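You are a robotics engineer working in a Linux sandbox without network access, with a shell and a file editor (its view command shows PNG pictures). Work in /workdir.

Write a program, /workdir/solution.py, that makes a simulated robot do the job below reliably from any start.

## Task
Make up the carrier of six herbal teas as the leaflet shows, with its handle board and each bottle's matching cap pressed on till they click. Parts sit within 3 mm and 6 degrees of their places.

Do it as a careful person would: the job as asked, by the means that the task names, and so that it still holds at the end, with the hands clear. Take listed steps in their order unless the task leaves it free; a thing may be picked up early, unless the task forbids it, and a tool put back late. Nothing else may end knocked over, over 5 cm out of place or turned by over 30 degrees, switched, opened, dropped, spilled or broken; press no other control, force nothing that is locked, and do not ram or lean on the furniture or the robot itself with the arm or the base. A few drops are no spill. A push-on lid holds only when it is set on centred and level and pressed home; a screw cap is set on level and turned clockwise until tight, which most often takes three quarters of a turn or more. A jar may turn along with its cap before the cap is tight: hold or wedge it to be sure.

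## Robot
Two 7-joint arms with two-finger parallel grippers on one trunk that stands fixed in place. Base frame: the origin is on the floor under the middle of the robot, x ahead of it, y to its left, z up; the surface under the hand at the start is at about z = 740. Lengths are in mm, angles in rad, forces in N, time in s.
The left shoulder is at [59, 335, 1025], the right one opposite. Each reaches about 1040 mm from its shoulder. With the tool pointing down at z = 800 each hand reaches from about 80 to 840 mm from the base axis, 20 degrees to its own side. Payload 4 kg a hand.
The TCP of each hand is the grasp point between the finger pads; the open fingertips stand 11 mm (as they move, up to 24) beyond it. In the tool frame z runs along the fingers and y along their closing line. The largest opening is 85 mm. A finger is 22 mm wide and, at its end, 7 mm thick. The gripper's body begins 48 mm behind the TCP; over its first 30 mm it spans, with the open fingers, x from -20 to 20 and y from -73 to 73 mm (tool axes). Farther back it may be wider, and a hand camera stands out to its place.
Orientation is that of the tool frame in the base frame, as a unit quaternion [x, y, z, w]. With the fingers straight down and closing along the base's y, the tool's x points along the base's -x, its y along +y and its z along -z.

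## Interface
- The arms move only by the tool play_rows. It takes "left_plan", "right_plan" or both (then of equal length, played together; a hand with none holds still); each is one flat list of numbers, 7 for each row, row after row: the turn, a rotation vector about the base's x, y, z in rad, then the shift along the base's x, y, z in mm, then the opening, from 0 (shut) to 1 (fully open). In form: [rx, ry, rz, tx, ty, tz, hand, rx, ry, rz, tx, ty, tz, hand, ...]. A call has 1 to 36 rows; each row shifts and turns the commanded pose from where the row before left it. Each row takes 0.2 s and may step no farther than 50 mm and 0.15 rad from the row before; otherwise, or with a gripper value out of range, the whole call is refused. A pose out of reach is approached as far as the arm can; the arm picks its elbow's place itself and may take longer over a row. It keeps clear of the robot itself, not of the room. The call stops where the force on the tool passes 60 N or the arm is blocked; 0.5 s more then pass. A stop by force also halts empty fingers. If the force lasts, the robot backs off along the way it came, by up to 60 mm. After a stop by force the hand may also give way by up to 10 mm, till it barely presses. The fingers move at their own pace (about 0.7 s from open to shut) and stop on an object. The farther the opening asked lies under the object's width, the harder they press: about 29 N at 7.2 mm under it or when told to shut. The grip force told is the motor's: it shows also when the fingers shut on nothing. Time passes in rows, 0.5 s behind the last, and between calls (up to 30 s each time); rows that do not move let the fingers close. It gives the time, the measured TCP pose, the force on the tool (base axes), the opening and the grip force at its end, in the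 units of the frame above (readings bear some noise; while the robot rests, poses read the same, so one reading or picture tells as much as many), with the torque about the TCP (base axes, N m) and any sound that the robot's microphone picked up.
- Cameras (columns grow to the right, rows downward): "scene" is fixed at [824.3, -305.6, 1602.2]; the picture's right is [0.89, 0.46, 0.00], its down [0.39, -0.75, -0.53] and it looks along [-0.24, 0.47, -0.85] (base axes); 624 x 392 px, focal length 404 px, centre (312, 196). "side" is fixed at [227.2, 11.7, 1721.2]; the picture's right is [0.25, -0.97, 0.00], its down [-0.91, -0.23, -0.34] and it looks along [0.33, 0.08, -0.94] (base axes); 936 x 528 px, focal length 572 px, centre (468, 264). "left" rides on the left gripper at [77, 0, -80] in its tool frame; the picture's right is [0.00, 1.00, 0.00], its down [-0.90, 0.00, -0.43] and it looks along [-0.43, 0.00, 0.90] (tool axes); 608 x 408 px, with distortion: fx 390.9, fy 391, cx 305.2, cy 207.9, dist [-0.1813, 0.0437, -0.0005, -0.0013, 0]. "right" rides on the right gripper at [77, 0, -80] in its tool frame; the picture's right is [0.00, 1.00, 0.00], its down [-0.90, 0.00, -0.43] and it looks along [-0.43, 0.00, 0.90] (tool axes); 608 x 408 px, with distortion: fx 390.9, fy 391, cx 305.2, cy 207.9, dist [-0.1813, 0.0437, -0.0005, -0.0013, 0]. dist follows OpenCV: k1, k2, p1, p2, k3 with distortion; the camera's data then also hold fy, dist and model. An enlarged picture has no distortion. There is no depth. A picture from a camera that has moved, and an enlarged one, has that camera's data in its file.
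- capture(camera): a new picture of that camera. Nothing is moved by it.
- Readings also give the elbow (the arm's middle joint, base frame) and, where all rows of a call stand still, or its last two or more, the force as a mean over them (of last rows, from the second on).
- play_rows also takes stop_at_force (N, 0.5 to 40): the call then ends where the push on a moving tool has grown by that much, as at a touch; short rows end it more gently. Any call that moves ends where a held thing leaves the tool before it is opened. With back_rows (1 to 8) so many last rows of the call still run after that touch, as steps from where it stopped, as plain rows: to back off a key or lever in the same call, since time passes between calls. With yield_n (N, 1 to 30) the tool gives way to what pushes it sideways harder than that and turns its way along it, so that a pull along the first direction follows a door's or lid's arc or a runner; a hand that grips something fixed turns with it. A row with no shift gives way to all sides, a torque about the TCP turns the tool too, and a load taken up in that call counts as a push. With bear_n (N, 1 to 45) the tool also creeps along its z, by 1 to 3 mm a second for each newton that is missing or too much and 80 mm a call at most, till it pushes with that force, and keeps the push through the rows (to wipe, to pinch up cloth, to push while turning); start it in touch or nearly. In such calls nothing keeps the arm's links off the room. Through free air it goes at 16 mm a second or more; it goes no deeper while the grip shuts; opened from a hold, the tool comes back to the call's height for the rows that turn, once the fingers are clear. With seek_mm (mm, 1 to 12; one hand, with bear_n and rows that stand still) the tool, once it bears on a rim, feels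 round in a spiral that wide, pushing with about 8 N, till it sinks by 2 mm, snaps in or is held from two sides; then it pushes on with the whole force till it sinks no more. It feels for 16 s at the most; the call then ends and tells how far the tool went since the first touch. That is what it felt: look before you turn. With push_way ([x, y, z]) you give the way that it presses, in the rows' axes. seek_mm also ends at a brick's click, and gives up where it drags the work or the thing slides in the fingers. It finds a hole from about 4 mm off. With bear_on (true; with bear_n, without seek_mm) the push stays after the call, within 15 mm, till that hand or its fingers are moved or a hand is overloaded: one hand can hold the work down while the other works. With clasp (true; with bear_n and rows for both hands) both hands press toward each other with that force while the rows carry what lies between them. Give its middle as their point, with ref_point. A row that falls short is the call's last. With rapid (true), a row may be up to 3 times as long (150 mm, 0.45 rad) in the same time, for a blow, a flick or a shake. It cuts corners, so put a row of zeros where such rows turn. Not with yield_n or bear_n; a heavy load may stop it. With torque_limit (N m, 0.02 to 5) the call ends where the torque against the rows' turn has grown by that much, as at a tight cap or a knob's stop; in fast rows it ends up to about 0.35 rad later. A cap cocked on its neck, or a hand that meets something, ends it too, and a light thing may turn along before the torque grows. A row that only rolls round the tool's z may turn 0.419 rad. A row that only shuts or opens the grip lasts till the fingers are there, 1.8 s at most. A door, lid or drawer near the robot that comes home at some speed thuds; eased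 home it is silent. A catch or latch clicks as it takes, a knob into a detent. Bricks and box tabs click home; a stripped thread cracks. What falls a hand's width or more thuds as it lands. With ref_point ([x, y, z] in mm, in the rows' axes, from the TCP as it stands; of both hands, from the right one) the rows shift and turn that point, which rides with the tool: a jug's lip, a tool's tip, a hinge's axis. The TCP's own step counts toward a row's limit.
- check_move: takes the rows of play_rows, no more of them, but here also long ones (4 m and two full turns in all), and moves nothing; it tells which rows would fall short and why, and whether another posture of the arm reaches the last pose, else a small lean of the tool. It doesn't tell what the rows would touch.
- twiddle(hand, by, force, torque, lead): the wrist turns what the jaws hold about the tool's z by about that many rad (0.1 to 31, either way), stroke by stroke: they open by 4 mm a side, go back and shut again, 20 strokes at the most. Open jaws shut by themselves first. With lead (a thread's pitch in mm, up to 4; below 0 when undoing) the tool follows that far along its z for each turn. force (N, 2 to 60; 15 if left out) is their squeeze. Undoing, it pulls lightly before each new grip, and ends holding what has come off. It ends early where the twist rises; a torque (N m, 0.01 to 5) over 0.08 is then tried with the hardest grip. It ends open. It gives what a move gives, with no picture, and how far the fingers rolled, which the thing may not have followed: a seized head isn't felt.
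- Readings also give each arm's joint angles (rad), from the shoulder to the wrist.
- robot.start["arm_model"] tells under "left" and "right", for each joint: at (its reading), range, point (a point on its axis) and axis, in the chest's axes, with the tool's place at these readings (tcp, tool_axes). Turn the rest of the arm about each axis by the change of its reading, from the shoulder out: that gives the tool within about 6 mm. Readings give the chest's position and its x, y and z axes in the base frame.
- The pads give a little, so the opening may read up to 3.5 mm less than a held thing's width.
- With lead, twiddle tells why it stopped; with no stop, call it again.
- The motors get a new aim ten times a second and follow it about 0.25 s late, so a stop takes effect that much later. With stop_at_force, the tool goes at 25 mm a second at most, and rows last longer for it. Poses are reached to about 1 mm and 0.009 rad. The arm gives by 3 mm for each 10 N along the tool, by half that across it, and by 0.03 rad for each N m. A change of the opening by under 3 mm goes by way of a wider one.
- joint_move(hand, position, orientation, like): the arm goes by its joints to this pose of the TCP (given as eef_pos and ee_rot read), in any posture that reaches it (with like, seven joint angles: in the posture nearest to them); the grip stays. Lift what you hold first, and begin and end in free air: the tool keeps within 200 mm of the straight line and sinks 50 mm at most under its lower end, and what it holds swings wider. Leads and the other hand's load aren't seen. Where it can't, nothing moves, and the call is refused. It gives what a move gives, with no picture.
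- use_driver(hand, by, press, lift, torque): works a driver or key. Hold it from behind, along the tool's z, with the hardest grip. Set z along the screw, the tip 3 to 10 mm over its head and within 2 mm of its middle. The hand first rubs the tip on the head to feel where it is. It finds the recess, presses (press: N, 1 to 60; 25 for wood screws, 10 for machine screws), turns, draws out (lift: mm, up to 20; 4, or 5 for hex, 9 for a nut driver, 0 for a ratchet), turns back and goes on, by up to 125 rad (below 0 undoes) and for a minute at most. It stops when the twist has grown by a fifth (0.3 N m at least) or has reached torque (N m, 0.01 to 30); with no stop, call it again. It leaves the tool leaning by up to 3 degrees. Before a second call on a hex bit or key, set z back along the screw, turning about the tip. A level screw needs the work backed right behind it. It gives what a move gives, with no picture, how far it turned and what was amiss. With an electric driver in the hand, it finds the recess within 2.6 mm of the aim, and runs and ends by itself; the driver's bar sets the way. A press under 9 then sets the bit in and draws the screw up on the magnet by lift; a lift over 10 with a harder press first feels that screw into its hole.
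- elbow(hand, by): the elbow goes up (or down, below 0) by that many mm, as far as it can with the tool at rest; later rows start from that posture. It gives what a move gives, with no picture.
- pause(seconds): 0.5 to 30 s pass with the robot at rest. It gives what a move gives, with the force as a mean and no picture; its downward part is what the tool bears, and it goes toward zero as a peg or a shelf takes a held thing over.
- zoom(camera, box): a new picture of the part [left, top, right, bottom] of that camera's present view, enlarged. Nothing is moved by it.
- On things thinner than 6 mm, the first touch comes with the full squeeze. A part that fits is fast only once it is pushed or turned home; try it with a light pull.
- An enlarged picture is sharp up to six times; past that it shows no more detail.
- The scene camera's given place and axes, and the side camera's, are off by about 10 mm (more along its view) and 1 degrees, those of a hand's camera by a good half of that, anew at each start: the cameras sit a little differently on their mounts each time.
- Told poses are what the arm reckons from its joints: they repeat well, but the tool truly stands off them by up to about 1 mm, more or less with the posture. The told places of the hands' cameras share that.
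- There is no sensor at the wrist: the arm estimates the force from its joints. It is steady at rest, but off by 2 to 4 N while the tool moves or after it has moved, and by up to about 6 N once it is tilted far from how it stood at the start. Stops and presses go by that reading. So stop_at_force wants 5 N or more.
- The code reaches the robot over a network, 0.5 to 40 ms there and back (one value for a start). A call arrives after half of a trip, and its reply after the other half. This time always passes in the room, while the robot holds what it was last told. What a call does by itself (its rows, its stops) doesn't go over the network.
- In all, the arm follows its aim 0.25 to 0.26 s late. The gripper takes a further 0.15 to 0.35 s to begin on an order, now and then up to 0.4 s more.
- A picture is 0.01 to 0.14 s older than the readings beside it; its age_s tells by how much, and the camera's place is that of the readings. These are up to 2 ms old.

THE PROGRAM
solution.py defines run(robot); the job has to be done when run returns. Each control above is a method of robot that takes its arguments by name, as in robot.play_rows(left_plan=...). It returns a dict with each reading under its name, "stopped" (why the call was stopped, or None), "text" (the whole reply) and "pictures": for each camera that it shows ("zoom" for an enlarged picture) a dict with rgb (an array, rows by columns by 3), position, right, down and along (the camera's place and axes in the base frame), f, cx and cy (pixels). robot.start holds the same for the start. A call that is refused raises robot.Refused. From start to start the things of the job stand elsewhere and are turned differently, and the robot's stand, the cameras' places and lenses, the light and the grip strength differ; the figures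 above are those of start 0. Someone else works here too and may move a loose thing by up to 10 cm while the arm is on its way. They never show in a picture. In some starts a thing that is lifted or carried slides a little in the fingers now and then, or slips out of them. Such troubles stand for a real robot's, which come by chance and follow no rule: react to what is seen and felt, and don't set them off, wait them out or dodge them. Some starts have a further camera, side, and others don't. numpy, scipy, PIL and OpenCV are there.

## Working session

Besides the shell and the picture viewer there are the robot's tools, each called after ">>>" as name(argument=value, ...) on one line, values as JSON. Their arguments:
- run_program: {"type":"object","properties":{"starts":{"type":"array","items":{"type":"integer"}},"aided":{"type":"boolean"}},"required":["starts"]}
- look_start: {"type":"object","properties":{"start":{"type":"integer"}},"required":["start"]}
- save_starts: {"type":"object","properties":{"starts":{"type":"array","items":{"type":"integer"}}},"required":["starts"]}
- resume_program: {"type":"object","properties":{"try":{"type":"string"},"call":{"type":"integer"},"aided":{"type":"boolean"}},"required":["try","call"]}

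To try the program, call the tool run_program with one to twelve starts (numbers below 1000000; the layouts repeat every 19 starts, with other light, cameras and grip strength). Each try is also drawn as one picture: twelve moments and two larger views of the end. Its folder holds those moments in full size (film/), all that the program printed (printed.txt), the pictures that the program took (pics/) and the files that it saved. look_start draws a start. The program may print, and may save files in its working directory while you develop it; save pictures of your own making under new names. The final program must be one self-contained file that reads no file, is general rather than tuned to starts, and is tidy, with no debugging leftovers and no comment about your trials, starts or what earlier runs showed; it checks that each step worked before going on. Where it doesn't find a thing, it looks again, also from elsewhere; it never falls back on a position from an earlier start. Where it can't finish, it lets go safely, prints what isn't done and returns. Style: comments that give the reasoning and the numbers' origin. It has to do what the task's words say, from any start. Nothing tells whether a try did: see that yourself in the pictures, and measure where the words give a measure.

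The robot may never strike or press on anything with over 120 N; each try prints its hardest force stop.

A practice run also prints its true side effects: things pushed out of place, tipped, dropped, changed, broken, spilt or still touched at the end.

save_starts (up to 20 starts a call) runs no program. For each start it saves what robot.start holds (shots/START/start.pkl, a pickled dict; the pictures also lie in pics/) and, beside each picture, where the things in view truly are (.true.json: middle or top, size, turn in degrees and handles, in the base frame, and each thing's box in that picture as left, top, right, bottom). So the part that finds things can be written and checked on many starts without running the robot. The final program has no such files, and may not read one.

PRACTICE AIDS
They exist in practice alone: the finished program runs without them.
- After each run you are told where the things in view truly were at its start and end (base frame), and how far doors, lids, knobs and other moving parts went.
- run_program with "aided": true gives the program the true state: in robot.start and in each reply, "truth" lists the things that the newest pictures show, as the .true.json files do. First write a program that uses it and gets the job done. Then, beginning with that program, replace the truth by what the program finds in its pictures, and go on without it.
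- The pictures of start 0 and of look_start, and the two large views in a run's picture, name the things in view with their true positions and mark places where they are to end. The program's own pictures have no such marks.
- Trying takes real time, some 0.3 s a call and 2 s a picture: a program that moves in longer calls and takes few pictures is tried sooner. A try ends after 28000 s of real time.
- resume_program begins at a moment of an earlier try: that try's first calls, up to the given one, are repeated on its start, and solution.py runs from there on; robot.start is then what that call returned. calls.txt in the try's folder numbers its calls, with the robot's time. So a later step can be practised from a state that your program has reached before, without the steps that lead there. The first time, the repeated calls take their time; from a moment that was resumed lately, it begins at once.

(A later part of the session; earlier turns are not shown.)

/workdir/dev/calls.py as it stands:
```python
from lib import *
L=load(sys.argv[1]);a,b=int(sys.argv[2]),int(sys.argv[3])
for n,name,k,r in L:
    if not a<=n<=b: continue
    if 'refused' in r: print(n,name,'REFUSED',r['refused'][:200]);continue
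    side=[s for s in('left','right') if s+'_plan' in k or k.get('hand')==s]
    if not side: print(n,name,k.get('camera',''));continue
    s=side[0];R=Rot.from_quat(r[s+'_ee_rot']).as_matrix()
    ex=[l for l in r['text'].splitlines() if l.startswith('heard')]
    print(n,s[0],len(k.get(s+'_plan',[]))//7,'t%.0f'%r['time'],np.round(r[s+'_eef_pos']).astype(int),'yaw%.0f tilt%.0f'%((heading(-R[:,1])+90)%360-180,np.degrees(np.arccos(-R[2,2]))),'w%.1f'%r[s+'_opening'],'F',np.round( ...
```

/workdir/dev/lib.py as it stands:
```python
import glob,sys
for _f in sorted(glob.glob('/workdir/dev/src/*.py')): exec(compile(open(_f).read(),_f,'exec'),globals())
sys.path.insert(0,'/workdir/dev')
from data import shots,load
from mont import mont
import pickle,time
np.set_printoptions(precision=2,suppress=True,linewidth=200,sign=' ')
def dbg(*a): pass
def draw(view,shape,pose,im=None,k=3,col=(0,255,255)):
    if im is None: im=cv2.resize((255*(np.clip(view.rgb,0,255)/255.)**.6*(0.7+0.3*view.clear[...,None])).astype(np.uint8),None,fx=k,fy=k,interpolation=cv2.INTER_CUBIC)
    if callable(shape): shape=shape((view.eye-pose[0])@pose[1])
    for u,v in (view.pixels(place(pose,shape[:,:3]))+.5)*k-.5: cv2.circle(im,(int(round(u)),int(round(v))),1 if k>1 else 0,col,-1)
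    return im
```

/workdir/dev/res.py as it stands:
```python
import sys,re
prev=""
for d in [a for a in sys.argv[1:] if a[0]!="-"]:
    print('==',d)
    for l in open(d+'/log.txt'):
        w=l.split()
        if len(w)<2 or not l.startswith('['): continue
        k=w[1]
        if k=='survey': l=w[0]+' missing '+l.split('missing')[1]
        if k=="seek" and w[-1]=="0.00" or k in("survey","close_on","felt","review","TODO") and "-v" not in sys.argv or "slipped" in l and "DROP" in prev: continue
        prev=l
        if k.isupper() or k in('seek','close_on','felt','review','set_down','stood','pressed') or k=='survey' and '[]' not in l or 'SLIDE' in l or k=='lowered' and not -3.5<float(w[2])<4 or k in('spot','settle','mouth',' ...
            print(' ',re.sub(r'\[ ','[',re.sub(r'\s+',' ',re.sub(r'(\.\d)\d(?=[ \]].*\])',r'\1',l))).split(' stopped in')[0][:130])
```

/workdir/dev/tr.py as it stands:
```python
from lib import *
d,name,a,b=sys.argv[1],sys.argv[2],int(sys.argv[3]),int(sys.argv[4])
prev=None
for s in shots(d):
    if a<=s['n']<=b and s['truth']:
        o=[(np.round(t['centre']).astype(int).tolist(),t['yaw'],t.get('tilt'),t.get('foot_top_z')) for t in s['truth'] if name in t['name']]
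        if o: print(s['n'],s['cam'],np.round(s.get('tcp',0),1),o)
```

```bash
cd /workdir; python dev/res.py runs/019_start78 runs/019_start75 runs/019_start82 | grep -v " seek \|stood\|felt\|close_on" | cut -c1-120; python dev/res.py runs/019_start7[34679] runs/019_start8[01] | grep "==\|PRINT\|FLIP\|DRAW\|lowered" | cut -c1-110
```

```text
== runs/019_start78
  [29] DROP divider 5 12 [707.2 29.6 900.82] 
  [70] PRINT Setback: the handle has slipped out 
  [115] FLIPPED [649.5 60.0 804.02] 0.4603174603174603 
  [115] FLIPPED [649.4 59.4 801.46] 0.4452054794520548 
  [115] FLIPPED [651.0 67.2 800.52] 0.2003610108303249 
  [115] FLIPPED [652.9 57.9 798.99] 0.21114864864864866 
  [126] FLIPPED [649.4 60.1 802.56] 0.5 
  [126] FOUND divider 0.8 [747.7 -64.7 790.56] tilt 23 
  [126] RESCUE right [-16.8 0. 117. ] 5 tilt 12 
  [134] set_down handle [735. -200. 740.] 0.0 
  [135] DROP handle 4 11 [730.5 -114.5 1050.8 ] 
  [191] FOUND handle 0.6 [726.8 -202.3 760.01] tilt 90 
  [191] RESCUE right [22. 0. 160.5] 19 tilt 4 handover 
  [214] set_down handle [495. -95. 740.] -15.000000000000002 
  [292] FOUND handle 0.7 [473.9 -166.3 759.02] tilt 80 
  [292] RESCUE left [11. 0. 160.5] 19 tilt 10 handover 
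  [314] set_down handle [420. 85. 740.] -59.99999999999999 
  [316] PRINT Setback: the arm fell short 
  [319] PRINT Setback: the arm fell short 
  [319] set_down handle [420. 85. 740.] -59.99999999999999 
  [320] PRINT Setback: the arm fell short 
  [321] PRINT Setback: the arm fell short 
  [323] PRINT Setback: the arm fell short 
  [324] PRINT Setback: the arm fell short 
  [324] set_down handle [420. 85. 740.] -59.99999999999999 
  [325] PRINT Setback: the arm fell short 
  [326] PRINT Setback: the arm fell short 
  [328] PRINT Setback: the arm fell short 
  [329] set_down handle [420. 85. 740.] -59.99999999999999 
  [331] PRINT Setback: the arm fell short 
  [331] set_down handle [420. 85. 740.] -59.99999999999999 
  [333] PRINT Setback: the arm fell short 
  [335] PRINT Setback: the arm fell short 
  [336] set_down handle [420. 85. 740.] -59.99999999999999 
  [338] PRINT Setback: the arm fell short 
  [338] set_down handle [420. 85. 740.] -59.99999999999999 
  [340] PRINT Setback: the arm fell short 
  [342] PRINT Setback: the arm fell short 
  [343] PRINT Setback: a move was stopped:
  [343] set_down handle [420. 85. 740.] -59.99999999999999 
  [345] PRINT Setback: the arm fell short 
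  [347] set_down handle [420. 85. 740.] -59.99999999999999 
  [349] PRINT Setback: the arm fell short 
  [351] PRINT Setback: the arm fell short 
  [353] set_down handle [420. 85. 740.] -59.99999999999999 
  [355] PRINT Setback: the arm fell short 
  [355] set_down handle [420. 85. 740.] -59.99999999999999 
  [357] PRINT Setback: the arm fell short 
  [359] PRINT Setback: the arm fell short 
  [361] set_down handle [420. 85. 740.] -59.99999999999999 
  [363] PRINT Setback: the arm fell short 
  [363] set_down handle [420. 85. 740.] -59.99999999999999 
  [365] PRINT Setback: the arm fell short 
  [367] PRINT Setback: the arm fell short 
  [369] set_down handle [420. 85. 740.] -59.99999999999999 
  [371] PRINT Setback: the arm fell short 
  [371] set_down handle [420. 85. 740.] -59.99999999999999 
  [373] PRINT Setback: the arm fell short 
  [375] PRINT Setback: the arm fell short 
  [377] set_down handle [420. 85. 740.] -59.99999999999999 
  [379] PRINT Setback: the arm fell short 
  [379] set_down handle [420. 85. 740.] -59.99999999999999 
  [381] PRINT Setback: the arm fell short 
  [383] PRINT Setback: the arm fell short 
  [385] set_down handle [420. 85. 740.] -59.99999999999999 
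  [387] PRINT Setback: the arm fell short 
  [387] set_down handle [420. 85. 740.] -59.99999999999999 
  [389] PRINT Setback: the arm fell short 
  [391] PRINT Setback: the arm fell short 
  [393] set_down handle [420. 85. 740.] -59.99999999999999 
  [395] PRINT Setback: the arm fell short 
  [395] set_down handle [420. 85. 740.] -59.99999999999999 
  [397] PRINT Setback: the arm fell short 
  [399] PRINT Setback: the arm fell short 
  [401] set_down handle [420. 85. 740.] -59.99999999999999 
  [403] PRINT Setback: the arm fell short 
  [403] set_down handle [420. 85. 740.] -59.99999999999999 
  [405] PRINT Setback: the arm fell short 
  [407] PRINT Setback: the arm fell short 
  [408] set_down handle [420. 85. 740.] -59.99999999999999 
  [410] PRINT Setback: the arm fell short 
  [410] set_down handle [420. 85. 740.] -59.99999999999999 
  [412] PRINT Setback: the arm fell short 
  [414] PRINT Setback: the arm fell short 
  [415] PRINT Setback: a move was stopped:
  [415] set_down handle [420. 85. 740.] -59.99999999999999 
  [417] PRINT Setback: the arm fell short 
  [418] PRINT Setback: a move was stopped:
  [422] PRINT Setback: the arm fell short 
  [422] PRINT Not done: 2 divider, 1 handle, 2 yellow bottle, 2 red bottle, 2 green bottle, 2 yellow cap, 2 red cap, 2 g
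== runs/019_start75
  [29] DROP divider 4 11 [722.8 6.2 901.28] 
  [86] DROP divider 3 10 [735.2 -62.2 900.41] 
  [89] set_down handle [600. -170. 740.] 89.99999999999999 
  [91] PRINT Setback: the arm fell short 
  [91] set_down handle [585. -185. 740.] 45.00000000000001 
  [137] FLIPPED [671.4 201.9 804.66] 0.31017369727047145 
  [137] FOUND divider 0.8 [738.8 -75.2 784.3 ] tilt 8 
  [137] RESCUE right [-13. 0. 57.] 5 tilt 8 
  [145] set_down divider [435. -125. 740.] 59.99999999999999 
  [146] DROP divider 7 14 [682.5 -82.5 1007.44] 
  [199] FLIPPED [635.9 70.5 802.82] 0.36419753086419754 
  [199] FOUND divider 0.7 [790.9 1.0 755.85] tilt 114 
  [199] DRAW right divider [790.9 1.0 767.0] [-105. -30. 0.] 15 
  [247] FLIPPED [665.1 177.4 806.6 ] 0.6771037181996086 
  [247] FLIPPED [666.4 182.3 806.9 ] 0.6845238095238095 
  [247] FLIPPED [668.0 182.7 807.19] 0.39087301587301587 
  [247] FLIPPED [642.8 201.0 792.5 ] 0.2783018867924528 
  [258] FLIPPED [763.5 -6.0 752.1 ] 0.7854014598540145 
  [258] FOUND divider 0.9 [763.5 -6.0 752.05] tilt 111 
  [258] DRAW left divider [763.5 -6.0 762.2 ] [0. 75. 0.] 4 
  [305] FLIPPED [818.7 339.8 801.53] 0.2911764705882353 
  [305] FLIPPED [817.9 331.0 802.52] 0.29120879120879123 
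  [305] FLIPPED [817.9 335.0 795.72] 0.2764227642276423 
  [327] FOUND divider 0.9 [775.1 55.5 742.5 ] tilt 90 
  [327] RESCUE left [-11. 0. 33.] 66 tilt 8 handover 
  [350] set_down divider [420. -110. 740.] -150.0 
  [525] PRINT Setback: no handle was found 
  [588] PRINT boards in 
== runs/019_start82
  [29] DROP divider 4 11 [731.2 4.3 900.17] 
  [71] FOUND divider 0.7 [751.6 -54.8 789.3] tilt 31 
  [71] DRAW left divider [751.6 -54.8 818.8] [-135. 45. 0.] 30 
  [117] FLIPPED [742.3 -52.3 788.31] 0.6522522522522523 
  [117] FLIPPED [758.4 -52.3 785.86] 0.4058252427184466 
  [117] FLIPPED [730.5 -52.5 787.87] 0.4558058925476603 
  [117] FLIPPED [750.8 -78.9 778.18] 0.5496323529411765 
  [117] FLIPPED [750.8 -78.8 778.19] 0.5533088235294118 
  [128] FLIPPED [687.8 185.4 798.2 ] 0.3368421052631579 
  [128] FLIPPED [698.8 185.1 796.1 ] 0.3430034129692833 
  [128] FLIPPED [701.9 250.2 773.47] 0.20069204152249134 
  [128] FOUND divider 0.7 [742.3 -52.5 787.83] tilt 41 
  [128] RESCUE right [-16.8 0. 117. ] 5 tilt 12 
  [136] set_down handle [555. -185. 740.] -15.000000000000002 
  [201] FOUND handle 0.8 [568.3 -96.8 758.29] tilt 89 
  [201] RESCUE left [-22. 0. 160.5] 19 tilt 8 handover 
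  [224] set_down handle [450. -95. 740.] 59.99999999999999 
  [278] FLIPPED [742.1 -51.5 785.02] 0.7526881720430108 
  [278] FLIPPED [750.5 -78.7 778.5 ] 0.5531135531135531 
  [289] FLIPPED [742.7 -52.3 788.67] 0.6463414634146342 
  [289] FOUND divider 0.8 [742.2 -51.4 785.22] tilt 39 
  [289] RESCUE left [-33. 0. 33.] 66 tilt 51 handover 
  [312] set_down divider [555. -170. 740.] 75.0 
  [369] DROP divider 5 12 [569.0 -140.8 900.38] 
  [410] FOUND divider 0.7 [520.4 -155.2 751.58] tilt 84 
  [410] RESCUE right [11. 0. 33.] 66 tilt 17 handover 
  [432] set_down divider [450. 85. 740.] -165.0 
  [490] DROP handle 5 12 [482.6 -86.1 1003.76] 
  [542] FOUND handle 0.7 [385.4 -18.5 754.7 ] tilt 97 
  [542] RESCUE right [0. 0. 160.5] 19 tilt 7 handover 
  [565] set_down handle [420. -155. 740.] 180.0 
  [624] POSTURE [-2.218, -0.117, -1.737, 1.682, -0.119, 1.442, 0.492] [-0.154, 0.117, -0.002, 1.822, -0.051, 0.941, 0.17
  [625] PRINT boards in 
== runs/019_start73
  [272] PRINT boards in 
== runs/019_start74
  [368] FLIPPED [749.3 -106.9 763.86] 0.7726597325408618 
  [379] FLIPPED [749.5 -106.8 762.56] 0.7904903417533432 
  [475] PRINT boards in 
== runs/019_start76
  [91] PRINT Setback: no divider stands ready 
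  [153] PRINT Setback: the arm fell short 
  [297] FLIPPED [749.9 -5.8 755.43] 0.78125 
  [297] DRAW left divider [749.9 -5.8 766.7] [0. 60. 0.] 30 
  [370] PRINT Setback: a move was stopped:
  [373] PRINT Setback: a move was stopped:
  [384] PRINT Setback: a move was stopped:
  [389] PRINT Setback: a move was stopped:
  [450] lowered 5.6 False
  [473] lowered 4.0 False
  [479] PRINT boards in 
== runs/019_start77
  [234] PRINT boards in 
== runs/019_start79
  [89] PRINT Setback: no divider stands ready 
  [137] FLIPPED [743.3 -10.3 758.36] 0.7726574500768049 
  [137] DRAW right divider [743.2 -10.4 768.8] [-135. -30. 0.] 23 
  [184] FLIPPED [625.7 -35.4 742.61] 0.8227272727272728 
  [236] FLIPPED [559.8 -86.4 752.17] 0.8011049723756906 
  [247] FLIPPED [559.8 -86.4 751.97] 0.8259668508287292 
  [350] FLIPPED [446.3 0.3 773.8 ] 0.8743801652892562 
  [350] FLIPPED [454.8 -8.5 774.01] 0.5942028985507246 
  [414] PRINT boards in 
== runs/019_start80
  [89] PRINT Setback: no divider stands ready 
  [138] FLIPPED [639.4 69.8 805.36] 0.5672514619883041 
  [138] FLIPPED [827.6 177.2 785.86] 0.4066797642436149 
  [138] FLIPPED [839.8 199.3 810.34] 0.4341801385681293 
  [138] FLIPPED [826.8 187.2 784.72] 0.4126984126984127 
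  [149] FLIPPED [825.8 349.5 806.28] 0.4407894736842105 
  [232] FLIPPED [748.8 -58.2 761.43] 0.7612612612612613 
  [286] FLIPPED [621.3 -81.6 758.53] 0.7826747720364742 
  [383] PRINT boards in 
== runs/019_start81
  [56] PRINT Setback: the divider has slipped out 
  [203] FLIPPED [634.0 77.8 802.54] 0.6314199395770392 
  [203] FLIPPED [606.4 59.1 802.57] 0.6082949308755761 
  [203] FLIPPED [643.9 139.5 802.17] 0.42387543252595156 
  [277] lowered 5.1 False
  [283] PRINT boards in 
```

```bash
cd /workdir/dev; python calls.py ../runs/019_start78 200 224 q | cut -c1-190; python tr.py ../runs/019_start78 handle 200 240 | cut -c1-120| head; echo; python calls.py ../runs/019_start78 300 320 q | cut -c1-190; echo; python calls.py ../runs/019_start82 129 146 q | cut -c1-190; python tr.py ../runs/019_start82 handle 128 160 | cut -c1-120| head -5; grep stood ../runs/019_start{78,82}/log.txt
```

```text
200 r 36 t377 [ 427  -69 1051] yaw-127 tilt45 w18.8 F [ 0 -2 -2] elb [ 131 -325 1439] q [ 0.1  0.2  0.   2.  -0.9  1.  -2. ] 
201 r 4 t380 [421 -65 995] yaw-130 tilt45 w18.8 F [-1 -1 -2] elb [ 160 -321 1433] q [ 0.1  0.2 -0.   2.1 -1.1  0.9 -1.8] 
202 l 12 t383 [  481    52  1116] yaw-13 tilt45 w19.6 F [ 1 -1  0] elb [  147   293  1435] q [ 0.5  0.2  0.4  1.7 -0.9  1.2  0.4] 
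203 capture right
204 capture left
205 l 6 t385 [ 492   -6 1053] yaw-14 tilt44 w19.6 F [ 3  1  2] elb [  183   265  1422] q [ 0.5  0.3  0.3  1.7 -1.   1.   0.4] 
206 capture left
207 l 2 t386 [ 496  -17 1044] yaw-14 tilt44 w19.6 F [ 2  1  1] elb [  189   255  1418] q [ 0.6  0.4  0.3  1.7 -1.   1.   0.4] 
208 l 20 t391 [ 501  -43 1018] yaw-14 tilt44 w19.6 F [ 2  1  1] elb [  206   239  1409] q [ 0.6  0.4  0.3  1.7 -1.1  0.9  0.5] 
209 l 1 t391 [ 501  -43 1018] yaw-14 tilt44 w19.6 F [ 1  0  0] elb [  206   239  1409] q [ 0.6  0.4  0.3  1.7 -1.1  0.9  0.5] 
210 l 2 t393 [ 501  -42 1018] yaw-15 tilt44 w4.8 F [ 1  1  1] elb [  207   240  1409] q [ 0.6  0.4  0.3  1.7 -1.1  0.9  0.5] 
211 r 2 t394 [421 -64 996] yaw-130 tilt45 w22.0 F [-1 -1 -2] elb [ 160 -321 1434] q [ 0.1  0.2 -0.   2.1 -1.1  0.9 -1.8] 
212 r 2 t395 [421 -64 996] yaw-130 tilt45 w32.9 F [-1 -1 -2] elb [ 160 -321 1434] q [ 0.1  0.2 -0.   2.1 -1.1  0.9 -1.8] 
213 r 11 t398 [ 407 -141 1074] yaw-130 tilt45 w32.9 F [-1 -1 -2] elb [  93 -335 1444] q [ 0.   0.1  0.1  2.  -0.9  1.2 -1.9] 
214 r 20 t402 [ 360 -420 1091] yaw0 tilt0 w32.9 F [ 0  3  0] elb [  62 -336 1446] q [-0.2  0.   0.1  1.7  0.   1.4  0.3] 
215 l 36 t413 [ 451  -73 1113] yaw-139 tilt28 w4.8 F [ 3  2 -1] elb [  132   200  1419] q [ 1.1  0.4  0.2  1.3  0.3  1.2  1.3] 
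216 l 12 t416 [ 439  -79 1110] yaw165 tilt38 w4.8 F [ 2  2 -1] elb [  116   241  1432] q [ 1.1  0.3 -0.   1.6  0.6  0.9  2.1] 
217 l 13 t419 [440 -79 900] yaw165 tilt38 w4.8 F [ 3  1  0] elb [  130   127  1387] q [ 1.3  0.5  0.3  1.9  1.   0.4  1.5] 
218 l 21 t424 [440 -80 869] yaw165 tilt38 w4.8 F [ 2  2  1] elb [  122    95  1368] q [ 1.3  0.6  0.4  2.   1.1  0.3  1.3] stopped in row 21 (left hand): the force on the tool changed by as 
219 l 1 t424 [441 -79 869] yaw165 tilt38 w4.8 F [ 2  1  0] elb [  123    95  1368] q [ 1.3  0.6  0.4  2.   1.1  0.3  1.3] 
220 l 2 t426 [441 -79 869] yaw165 tilt38 w8.0 F [ 2  1  0] elb [  123    95  1368] q [ 1.3  0.6  0.4  2.   1.1  0.3  1.3] 
221 l 2 t427 [441 -79 869] yaw165 tilt38 w24.9 F [ 2  1  0] elb [  123    95  1368] q [ 1.3  0.6  0.4  2.   1.1  0.3  1.3] 
222 l 7 t429 [426 -76 908] yaw165 tilt38 w24.9 F [ 1  2 -1] elb [  122   137  1393] q [ 1.3  0.5  0.3  2.   1.   0.4  1.4] 
223 l 33 t436 [  340   351  1091] yaw-0 tilt0 w24.9 F [ 1  1  0] elb [   29   357  1444] q [ 0.6 -0.1  0.6  1.8  0.1  1.4  0. ] 
224 l 2 t438 [  340   351  1090] yaw-0 tilt0 w40.1 F [ 0  0  0] elb [   29   357  1444] q [ 0.6 -0.1  0.6  1.8  0.1  1.4  0. ] 
203 right [420.9 -65.2 995.3] [([491, -89, 964], -152.0, 64, [873.0, 1054.0])]
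204 left [  481.2    51.8  1115.5] [([491, -89, 964], -152.0, 64, [873.0, 1054.0])]
206 left [ 492.1   -5.6 1053.1] [([491, -89, 964], -152.0, 64, [873.0, 1054.0])]
232 left [  530.7   309.8  1056. ] [([474, -167, 758], -17.0, 81, [740.0, 777.0])]
235 left [  662.5   310.   1045.2] [([474, -167, 758], -17.0, 81, [740.0, 777.0])]
238 left [  663.1    79.3  1045.2] [([474, -167, 758], -17.0, 81, [740.0, 777.0])]
240 left [ 662.9 -100.3 1045. ] [([474, -167, 758], -17.0, 81, [740.0, 777.0])]

300 l 9 t572 [ 463 -240  811] yaw-17 tilt10 w18.8 F [ 2  0 -1] elb [  283    40  1233] q [ 0.9  1.1  0.1  0.9 -0.2  1.1 -0.5] 
301 l 26 t579 [ 495  -57 1002] yaw49 tilt45 w18.8 F [ 1  0  0] elb [  260   266  1389] q [ 0.3  0.5 -0.   1.6 -0.9  1.  -0.5] 
302 r 10 t582 [ 430 -173 1107] yaw-2 tilt45 w18.4 F [-2 -3 -1] elb [ 149 -352 1436] q [-0.2  0.2 -0.   1.7 -0.8  1.5  0.3] 
303 capture left
304 capture right
305 r 6 t584 [ 428 -114 1045] yaw-2 tilt45 w18.4 F [-2 -3  0] elb [ 171 -349 1430] q [-0.1  0.3 -0.1  1.9 -0.8  1.2  0.4] 
306 capture right
307 r 2 t585 [ 428 -107 1037] yaw-2 tilt45 w18.4 F [-2 -2  0] elb [ 177 -348 1429] q [-0.1  0.3 -0.1  1.9 -0.8  1.2  0.4] 
308 r 20 t590 [ 428  -80 1010] yaw-2 tilt45 w18.4 F [-2 -3  0] elb [ 194 -343 1423] q [-0.1  0.3 -0.2  1.9 -0.9  1.1  0.4] 
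309 r 1 t591 [ 428  -80 1010] yaw-2 tilt45 w18.4 F [-2 -3  0] elb [ 194 -343 1423] q [-0.1  0.3 -0.2  1.9 -0.9  1.1  0.4] 
310 r 2 t592 [ 428  -81 1010] yaw-3 tilt45 w5.1 F [-2 -5  0] elb [ 194 -343 1423] q [-0.1  0.3 -0.2  1.9 -0.9  1.   0.4] 
311 l 2 t594 [ 495  -56 1002] yaw49 tilt45 w21.7 F [ 1 -1  1] elb [  260   266  1389] q [ 0.3  0.5 -0.   1.6 -0.9  1.  -0.5] 
312 l 2 t595 [ 495  -56 1002] yaw49 tilt45 w32.9 F [ 1 -1  1] elb [  260   266  1389] q [ 0.3  0.5 -0.   1.6 -0.9  1.  -0.5] 
313 l 11 t598 [  499    21  1081] yaw49 tilt45 w32.9 F [ 1 -1  1] elb [  221   302  1413] q [ 0.2  0.4  0.   1.5 -0.9  1.2 -0.5] 
314 l 10 t600 [  339   350  1089] yaw0 tilt0 w32.9 F [ 2  0  0] elb [   28   337  1444] q [ 0.1 -0.1  0.1  1.8  0.   1.4  0.1] 
315 r 24 t610 [  392   135  1093] yaw-54 tilt36 w4.8 F [-2  0  1] elb [ 148  -33 1310] q [ 1.3  0.8  0.2  0.6  0.5  1.9 -2. ] 
316 r 12 t612 [ 392  135  979] yaw-59 tilt37 w4.8 F [-1  2  1] elb [ 166   -1 1264] q [ 1.3  1.   0.2  0.7  0.4  1.8 -2.2] 
317 l 2 t614 [  339   350  1089] yaw0 tilt0 w47.7 F [ 1  0  0] elb [   29   337  1444] q [ 0.1 -0.1  0.1  1.8  0.   1.4  0.1] 
318 l 2 t615 [  339   350  1119] yaw0 tilt0 w47.7 F [ 0  0 -1] elb [   25   338  1444] q [ 0.1 -0.1  0.1  1.7  0.   1.5  0.1] 
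319 l 2 t616 [  339   350  1098] yaw0 tilt0 w47.7 F [ 1  0  0] elb [   28   337  1444] q [ 0.1 -0.1  0.1  1.8  0.   1.5  0.1] 
320 r 6 t619 [ 392  136  979] yaw-59 tilt37 w4.8 F [ 0  2  1] elb [  166     1  1262] q [ 1.3  1.   0.2  0.7  0.4  1.8 -2.2] 

129 l 14 t276 [  340   350  1091] yaw0 tilt0 w85.0 F [-2  0 -2] elb [   27   348  1444] q [ 0.3 -0.1  0.4  1.8  0.   1.4  0. ] 
130 r 14 t279 [ 721 -115  924] yaw-0 tilt12 w19.1 F [-1 -1  0] elb [ 371 -230 1290] q [ 0.3  0.9 -0.   0.9  0.1  1.2 -0.4] 
131 capture right
132 r 2 t280 [ 722 -117  912] yaw-0 tilt12 w18.7 F [-1  1  0] elb [ 374 -230 1287] q [ 0.3  0.9 -0.   0.9  0.1  1.1 -0.4] 
133 r 20 t285 [ 729 -116  875] yaw-0 tilt12 w19.1 F [ 0 -2  0] elb [ 386 -227 1270] q [ 0.3  0.9 -0.   0.9  0.1  1.1 -0.4] 
134 r 1 t285 [ 729 -116  875] yaw-0 tilt12 w19.1 F [ 0 -2  0] elb [ 386 -227 1271] q [ 0.3  0.9 -0.   0.9  0.1  1.1 -0.4] 
135 r 2 t287 [ 729 -116  875] yaw0 tilt12 w4.7 F [ 0 -2  0] elb [ 386 -226 1271] q [ 0.3  0.9 -0.   0.9  0.1  1.1 -0.4] 
136 r 9 t289 [ 729 -117  900] yaw0 tilt12 w4.7 F [-1 -1 -1] elb [ 381 -229 1277] q [ 0.3  0.9 -0.   0.9  0.1  1.1 -0.4] 
137 r 16 t296 [ 536 -180 1065] yaw-15 tilt12 w4.7 F [ 0  0  0] elb [ 188 -283 1423] q [ 0.4  0.3  0.   1.4  0.1  1.2 -0.7] 
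138 r 11 t298 [ 537 -180  900] yaw-15 tilt12 w4.7 F [-1 -1 -1] elb [ 245 -256 1396] q [ 0.4  0.5  0.   1.7  0.2  0.7 -0.7] 
139 r 21 t303 [ 536 -180  871] yaw-15 tilt12 w4.7 F [-1 -2  0] elb [ 259 -249 1386] q [ 0.4  0.5  0.   1.8  0.2  0.7 -0.8] stopped in row 20 (right hand): the force on the tool changed by as
140 r 1 t304 [ 536 -180  871] yaw-15 tilt12 w4.7 F [-1 -1  0] elb [ 259 -249 1386] q [ 0.4  0.5  0.   1.8  0.2  0.7 -0.8] 
141 r 2 t305 [ 536 -180  871] yaw-15 tilt12 w7.9 F [-1 -1 -1] elb [ 259 -249 1386] q [ 0.4  0.5  0.   1.8  0.2  0.7 -0.8] 
142 r 2 t306 [ 536 -180  871] yaw-15 tilt12 w24.8 F [-1 -1  0] elb [ 259 -249 1386] q [ 0.4  0.5  0.   1.8  0.2  0.7 -0.8] 
143 r 7 t308 [ 531 -178  916] yaw-15 tilt12 w24.8 F [ 0 -1 -1] elb [ 233 -260 1402] q [ 0.4  0.5  0.   1.7  0.2  0.8 -0.7] 
144 r 12 t311 [ 360 -420 1090] yaw0 tilt0 w24.8 F [ 0 -1  1] elb [  60 -336 1446] q [-0.1 -0.   0.2  1.7 -0.   1.4  0.3] 
145 l 2 t312 [  340   350  1091] yaw0 tilt0 w85.0 F [-4  0 -2] elb [   28   348  1444] q [ 0.3 -0.1  0.4  1.8  0.   1.4  0. ] 
146 l 2 t313 [  340   350  1121] yaw0 tilt0 w85.0 F [-3 -1  0] elb [   24   349  1444] q [ 0.3 -0.1  0.4  1.7  0.   1.5  0. ] 
128 left [ 683.6  -91.6 1004.6] [([749, -115, 829], 0.0, 0, [744.0, 914.0])]
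131 right [ 721.  -114.7  923.7] [([749, -115, 829], 0.0, 0, [744.0, 914.0])]
152 left [  529.8   309.8  1056.7] [([567, -96, 758], -11.0, 90, [754.0, 761.0])]
154 left [  662.6   310.6  1045.1] [([567, -96, 758], -11.0, 90, [754.0, 761.0])]
157 left [  663.3    80.1  1045.5] [([567, -96, 758], -11.0, 90, [754.0, 761.0])]
../runs/019_start78/log.txt:[218] stood -5.5
../runs/019_start82/log.txt:[139] stood -1.7
../runs/019_start82/log.txt:[228] stood 0.1
../runs/019_start82/log.txt:[316] stood 3.4
../runs/019_start82/log.txt:[436] stood 1.2
../runs/019_start82/log.txt:[569] stood -0.5
```

```bash
cd /workdir/dev; python calls.py ../runs/019_start75 1 588 | grep -i "stopped" | grep -v "force on the tool changed" | cut -c1-220; python calls.py ../runs/019_start75 86 96 q | cut -c1-190; echo; python calls.py ../runs/019_start76 148 156 q | cut -c1-190;  python calls.py ../runs/019_start76 364 392 q | cut -c1-250; python res.py ../runs/019_start76 | grep -v " seek \|stood\|felt\|close_on\|FLIP" | cut -c1-120
```

```text
203 r 21 t403 [728 -20 778] yaw29 tilt14 w29.9 F [ 1 -2  1] elb [ 398 -164 1213] q  stopped in row 15 (right hand): the force on the tool passed its limit
86 l 10 t134 [736 -63 900] yaw-1 tilt25 w0.0 F [ 1 -1 -1] elb [  353   117  1238] q [ 0.6  1.   0.1  0.7  0.2  1.  -0.7] 
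87 l 2 t135 [736 -63 900] yaw-1 tilt25 w14.8 F [ 1  0 -1] elb [  353   117  1238] q [ 0.6  1.   0.1  0.7  0.2  1.  -0.7] 
88 l 2 t136 [724 -63 928] yaw-1 tilt25 w14.8 F [ 2  0  0] elb [  342   120  1257] q [ 0.7  1.   0.1  0.7  0.2  1.1 -0.7] 
89 l 17 t141 [  342   350  1090] yaw-0 tilt0 w14.8 F [ 1 -4 -1] elb [   30   339  1444] q [ 0.1 -0.1  0.2  1.8  0.   1.4  0.1] 
90 r 36 t152 [ 602 -187  955] yaw-151 tilt24 w5.2 F [ 1 -2  0] elb [ 422 -239 1220] q [ 0.3  1.1  0.1  0.4 -0.1  2.1 -2.8] 
91 r 21 t153 [ 602 -187  955] yaw-151 tilt24 w5.2 F [ 1 -2 -1] elb [ 422 -239 1219] q [ 0.3  1.1  0.1  0.4 -0.1  2.1 -2.8] 
92 r 36 t164 [ 583 -190  952] yaw3 tilt31 w5.2 F [ 1 -1 -1] elb [ 220 -372 1412] q [-0.2  0.4 -0.6  1.9  0.4  0.4 -0.6] 
93 r 9 t166 [ 580 -190  951] yaw45 tilt40 w5.2 F [ 1 -2 -1] elb [ 245 -513 1356] q [-0.7  0.7 -1.1  2.   0.6  0.3  0.1] 
94 r 0 t170 [ 580 -190  950] yaw45 tilt39 w5.2 F [ 0  0 -1] elb [ 221 -369 1411] q [-0.2  0.4 -0.3  2.  -1.   0.4  1.6] 
95 r 6 t172 [ 579 -190  939] yaw45 tilt40 w5.2 F [ 2 -2  0] elb [ 230 -378 1407] q [-0.2  0.4 -0.3  2.  -1.   0.4  1.7] 
96 r 21 t176 [ 580 -190  909] yaw45 tilt40 w5.2 F [ 0  0  1] elb [ 254 -395 1393] q [-0.3  0.5 -0.4  2.  -1.2  0.3  1.9] stopped in row 20 (right hand): the force on the tool changed by as m

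148 r 28 t266 [ 650 -341  824] yaw-1 tilt17 w29.2 F [ 1  2 -1] elb [ 383 -271 1288] q [ 0.2  0.9  0.1  1.2  0.2  1.  -0.2] 
149 r 1 t267 [ 651 -340  826] yaw-1 tilt16 w29.2 F [ 1  0 -1] elb [ 383 -271 1288] q [ 0.2  0.9  0.1  1.2  0.2  1.1 -0.2] 
150 r 2 t268 [ 650 -340  825] yaw-1 tilt17 w19.0 F [ 1  0  0] elb [ 383 -271 1288] q [ 0.2  0.9  0.1  1.2  0.2  1.1 -0.2] 
151 r 9 t271 [ 650 -340  851] yaw-1 tilt17 w19.0 F [ 0  0 -2] elb [ 374 -273 1299] q [ 0.2  0.9  0.1  1.2  0.2  1.1 -0.2] 
152 r 36 t276 [ 613 -280 1038] yaw-36 tilt17 w19.0 F [-1  1 -1] elb [ 394 -291 1278] q [ 0.1  0.9  0.1  0.5  0.   2.  -0.7] 
153 r 11 t277 [ 610 -276 1041] yaw-38 tilt17 w19.0 F [ 0  0  0] elb [ 393 -300 1280] q [ 0.1  0.9 -0.   0.5  0.1  2.1 -0.8] 
154 l 2 t278 [  340   350  1090] yaw0 tilt0 w85.3 F [ 0 -1  0] elb [   30   345  1444] q [ 0.3 -0.1  0.3  1.8  0.   1.4  0. ] 
155 l 2 t279 [  340   350  1120] yaw0 tiltnan w85.3 F [ 0 -2 -2] elb [   26   346  1444] q [ 0.3 -0.1  0.3  1.7  0.   1.5  0. ] 
156 l 2 t280 [  340   350  1089] yaw0 tilt0 w85.3 F [ 1  0  3] elb [   30   344  1444] q [ 0.3 -0.1  0.3  1.8  0.   1.4  0. ] 
364 r 20 t714 [ 449 -100  991] yaw-110 tilt61 w18.7 F [-6  1 -1] elb [ 249 -355 1400] q [-0.1  0.5  0.   2.1 -1.3  1.2 -1.2] 
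365 r 1 t715 [ 449 -100  991] yaw-110 tilt61 w18.7 F [-5  1  0] elb [ 249 -355 1400] q [-0.1  0.5  0.   2.1 -1.3  1.2 -1.2] 
366 r 2 t717 [ 449 -100  991] yaw-111 tilt61 w5.1 F [-4  1  0] elb [ 248 -355 1400] q [-0.1  0.5  0.   2.1 -1.3  1.2 -1.2] 
367 l 2 t718 [ 469  -41 1022] yaw174 tilt61 w68.7 F [ 1  0  0] elb [   85   197  1423] q [ 1.4  0.3  0.5  2.2  2.3  0.5 -0.2] 
368 l 2 t719 [ 469  -41 1022] yaw174 tilt61 w79.9 F [ 2  1  0] elb [   85   197  1423] q [ 1.4  0.3  0.5  2.2  2.3  0.5 -0.2] 
369 l 11 t722 [ 381   -2 1076] yaw174 tilt61 w79.9 F [ 2 -1 -1] elb [   64   319  1445] q [ 1.8  0.   0.5  2.3  1.7  0.7  0.3] 
370 l 24 t727 [  344   315  1087] yaw-13 tilt9 w79.9 F [ 0 -1 -1] elb [   55   437  1432] q [ 1.4 -0.3  1.   1.9  0.4  1.4 -0.3] stopped in row 23 (left hand): the arm was blocked (upper arm on somet
371 l 2 t728 [  344   315  1087] yaw-13 tilt8 w84.7 F [ 2  0  0] elb [   55   437  1432] q [ 1.4 -0.3  1.   1.9  0.4  1.4 -0.3] 
372 l 2 t729 [  342   310  1116] yaw-13 tilt9 w84.7 F [ 1  1 -1] elb [   53   438  1432] q [ 1.4 -0.3  0.9  1.8  0.4  1.5 -0.3] 
373 l 4 t730 [  342   326  1098] yaw-6 tilt6 w84.7 F [ 1  0  0] elb [   53   437  1432] q [ 1.4 -0.3  1.   1.8  0.3  1.5 -0.3] stopped in row 4 (left hand): the arm was blocked (upper arm on someth
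374 r 36 t740 [ 574 -135 1023] yaw22 tilt18 w4.8 F [-1  0  1] elb [ 213 -289 1415] q [ 0.3  0.4 -0.2  1.5  0.2  1.  -0.1] 
375 r 23 t745 [ 664 -159 1027] yaw135 tilt0 w4.8 F [-1  1  0] elb [ 381 -293 1295] q [ 0.1  0.9 -0.5  0.6  0.4  1.7  1.9] 
376 r 0 t746 [ 664 -159 1027] yaw135 tilt0 w4.8 F [-2  1 -1] elb [ 374 -278 1300] q [ 0.2  0.9 -0.3  0.6  0.2  1.7  2. ] 
377 r 12 t750 [ 664 -158  837] yaw135 tilt0 w4.8 F [ 1  1 -1] elb [ 402 -286 1266] q [ 0.1  1.  -0.3  1.   0.3  1.2  1.9] 
378 r 21 t754 [ 664 -158  811] yaw135 tilt0 w4.8 F [ 0  1  1] elb [ 409 -285 1256] q [ 0.1  1.  -0.3  1.1  0.3  1.1  1.9] stopped in row 18 (right hand): the force on the tool changed by as mu
379 r 1 t755 [ 663 -157  811] yaw135 tilt0 w4.8 F [-1  2  1] elb [ 409 -285 1256] q [ 0.1  1.  -0.3  1.1  0.3  1.1  1.9] 
380 r 2 t757 [ 663 -157  810] yaw135 tilt0 w8.2 F [ 0  1  0] elb [ 409 -285 1256] q [ 0.1  1.  -0.3  1.1  0.3  1.1  1.9] 
381 r 2 t758 [ 663 -158  810] yaw135 tilt0 w24.8 F [ 0  1  0] elb [ 409 -285 1256] q [ 0.1  1.  -0.3  1.1  0.3  1.1  1.9] 
382 r 7 t760 [ 663 -157  856] yaw135 tilt0 w24.8 F [ 0  0 -1] elb [ 397 -287 1273] q [ 0.1  0.9 -0.3  1.   0.3  1.2  1.9] 
383 r 24 t766 [ 360 -420 1089] yaw0 tilt0 w24.8 F [-1  0 -1] elb [  61 -336 1446] q [-0.2  0.   0.1  1.7  0.   1.4  0.3] 
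384 l 3 t767 [  340   339  1093] yaw-2 tilt4 w84.7 F [ 1 -1  1] elb [   51   436  1432] q [ 1.4 -0.3  1.1  1.8  0.3  1.5 -0.3] stopped in row 3 (left hand): the arm was blocked (upper arm on someth
385 l 2 t768 [  340   339  1093] yaw-2 tilt4 w84.7 F [ 2 -1  1] elb [   51   436  1432] q [ 1.4 -0.3  1.1  1.8  0.3  1.5 -0.3] 
386 l 2 t769 [  339   337  1122] yaw-2 tilt4 w84.7 F [ 1 -2 -1] elb [   49   436  1432] q [ 1.4 -0.3  1.   1.7  0.3  1.6 -0.3] 
387 r 2 t770 [ 361 -419 1089] yaw0 tilt0 w40.1 F [-1  2 -1] elb [  61 -336 1446] q [-0.2  0.   0.1  1.7  0.   1.4  0.3] 
388 r 2 t771 [ 360 -419 1119] yaw0 tilt0 w40.1 F [-1  1 -1] elb [  57 -335 1446] q [-0.2 -0.   0.1  1.6  0.   1.5  0.3] 
389 l 2 t773 [  339   344  1096] yaw-0 tilt3 w84.7 F [ 1  0  0] elb [   45   422  1435] q [ 1.3 -0.2  1.1  1.8  0.3  1.5 -0.3] stopped in row 2 (left hand): the arm was blocked (upper arm on someth
390 r 2 t774 [ 360 -419 1090] yaw0 tilt0 w40.1 F [ 0  0 -1] elb [  61 -336 1446] q [-0.2  0.   0.1  1.7  0.   1.4  0.3] 
391 l 2 t775 [  340   348  1089] yaw-0 tilt1 w84.7 F [ 0 -1  0] elb [   40   436  1432] q [ 1.3 -0.3  1.1  1.8  0.3  1.5 -0.3] 
392 l 0 t776 [  339   350  1090] yaw0 tilt0 w84.7 F [ 0 -1  1] elb [   33   416  1436] q [ 1.2 -0.2  1.   1.8  0.2  1.4 -0.2] 
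== ../runs/019_start76
  [29] DROP divider 3 10 [738.0 -21.6 900.66] 
  [91] PRINT Setback: no divider stands ready 
  [94] set_down handle [525. -200. 740.] 150.0 
  [95] DROP handle 3 10 [616.0 -199.4 957.54] 
  [143] FOUND handle 0.5 [672.4 -273.9 781.14] tilt 74 
  [143] RESCUE right [22. 0. 160.5] 19 tilt 16 handover 
  [153] PRINT Setback: the arm fell short 
  [210] FOUND handle 0.5 [676.1 -273.8 779.67] tilt 75 
  [210] RESCUE right [-11. 0. 160.5] 19 tilt 15 handover 
  [233] set_down handle [435. -140. 740.] 150.0 
  [297] FOUND divider 0.8 [749.9 -5.8 755.45] tilt 114 
  [297] DRAW left divider [749.9 -5.8 766.7] [0. 60. 0.] 30 
  [346] FOUND divider 0.9 [751.5 32.0 742.5 ] tilt 90 
  [346] RESCUE left [-22. 0. 33.] 66 tilt 4 handover 
  [370] PRINT Setback: a move was stopped:
  [373] PRINT Setback: a move was stopped:
  [373] set_down divider [690. -185. 740.] 135.0 
  [384] PRINT Setback: a move was stopped:
  [389] PRINT Setback: a move was stopped:
  [415] DROP divider 4 11 [681.1 -162.2 902.23] 
  [450] lowered 5.6 False
  [451] pressed 5.3 False
  [473] lowered 4.0 False
  [474] pressed 2.5 True 
  [479] PRINT boards in /workdir/dev/calls.py:10: RuntimeWarning: invalid value encountered in arccos
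  print(n,s[0],len(k.get(s+'_plan',[]))//7,'t%.0f'%r['time'],np.round(r[s+'_eef_pos']).astype(int),'yaw%.0f tilt%.0f'%((heading(-R[:,1])+90)%360-180,np.degrees(np.arccos(-R[2,2]))),'w%.1f'%r[s+'_opening'],'F',np.round(r[s+'_force']).astype(int),'elb',np.round(r[s+'_elbow']).astype(int),'q',np.round(r[s+'_joint angles'],1) if len(sys.argv)>4 else '',(r['stopped'] or '')[:70],*ex)
/workdir/dev/calls.py:10: RuntimeWarning: invalid value encountered in arccos
  print(n,s[0],len(k.get(s+'_plan',[]))//7,'t%.0f'%r['time'],np.round(r[s+'_eef_pos']).astype(int),'yaw%.0f tilt%.0f'%((heading(-R[:,1])+90)%360-180,np.degrees(np.arccos(-R[2,2]))),'w%.1f'%r[s+'_opening'],'F',np.round(r[s+'_force']).astype(int),'elb',np.round(r[s+'_elbow']).astype(int),'q',np.round(r[s+'_joint angles'],1) if len(sys.argv)>4 else '',(r['stopped'] or '')[:70],*ex)
```

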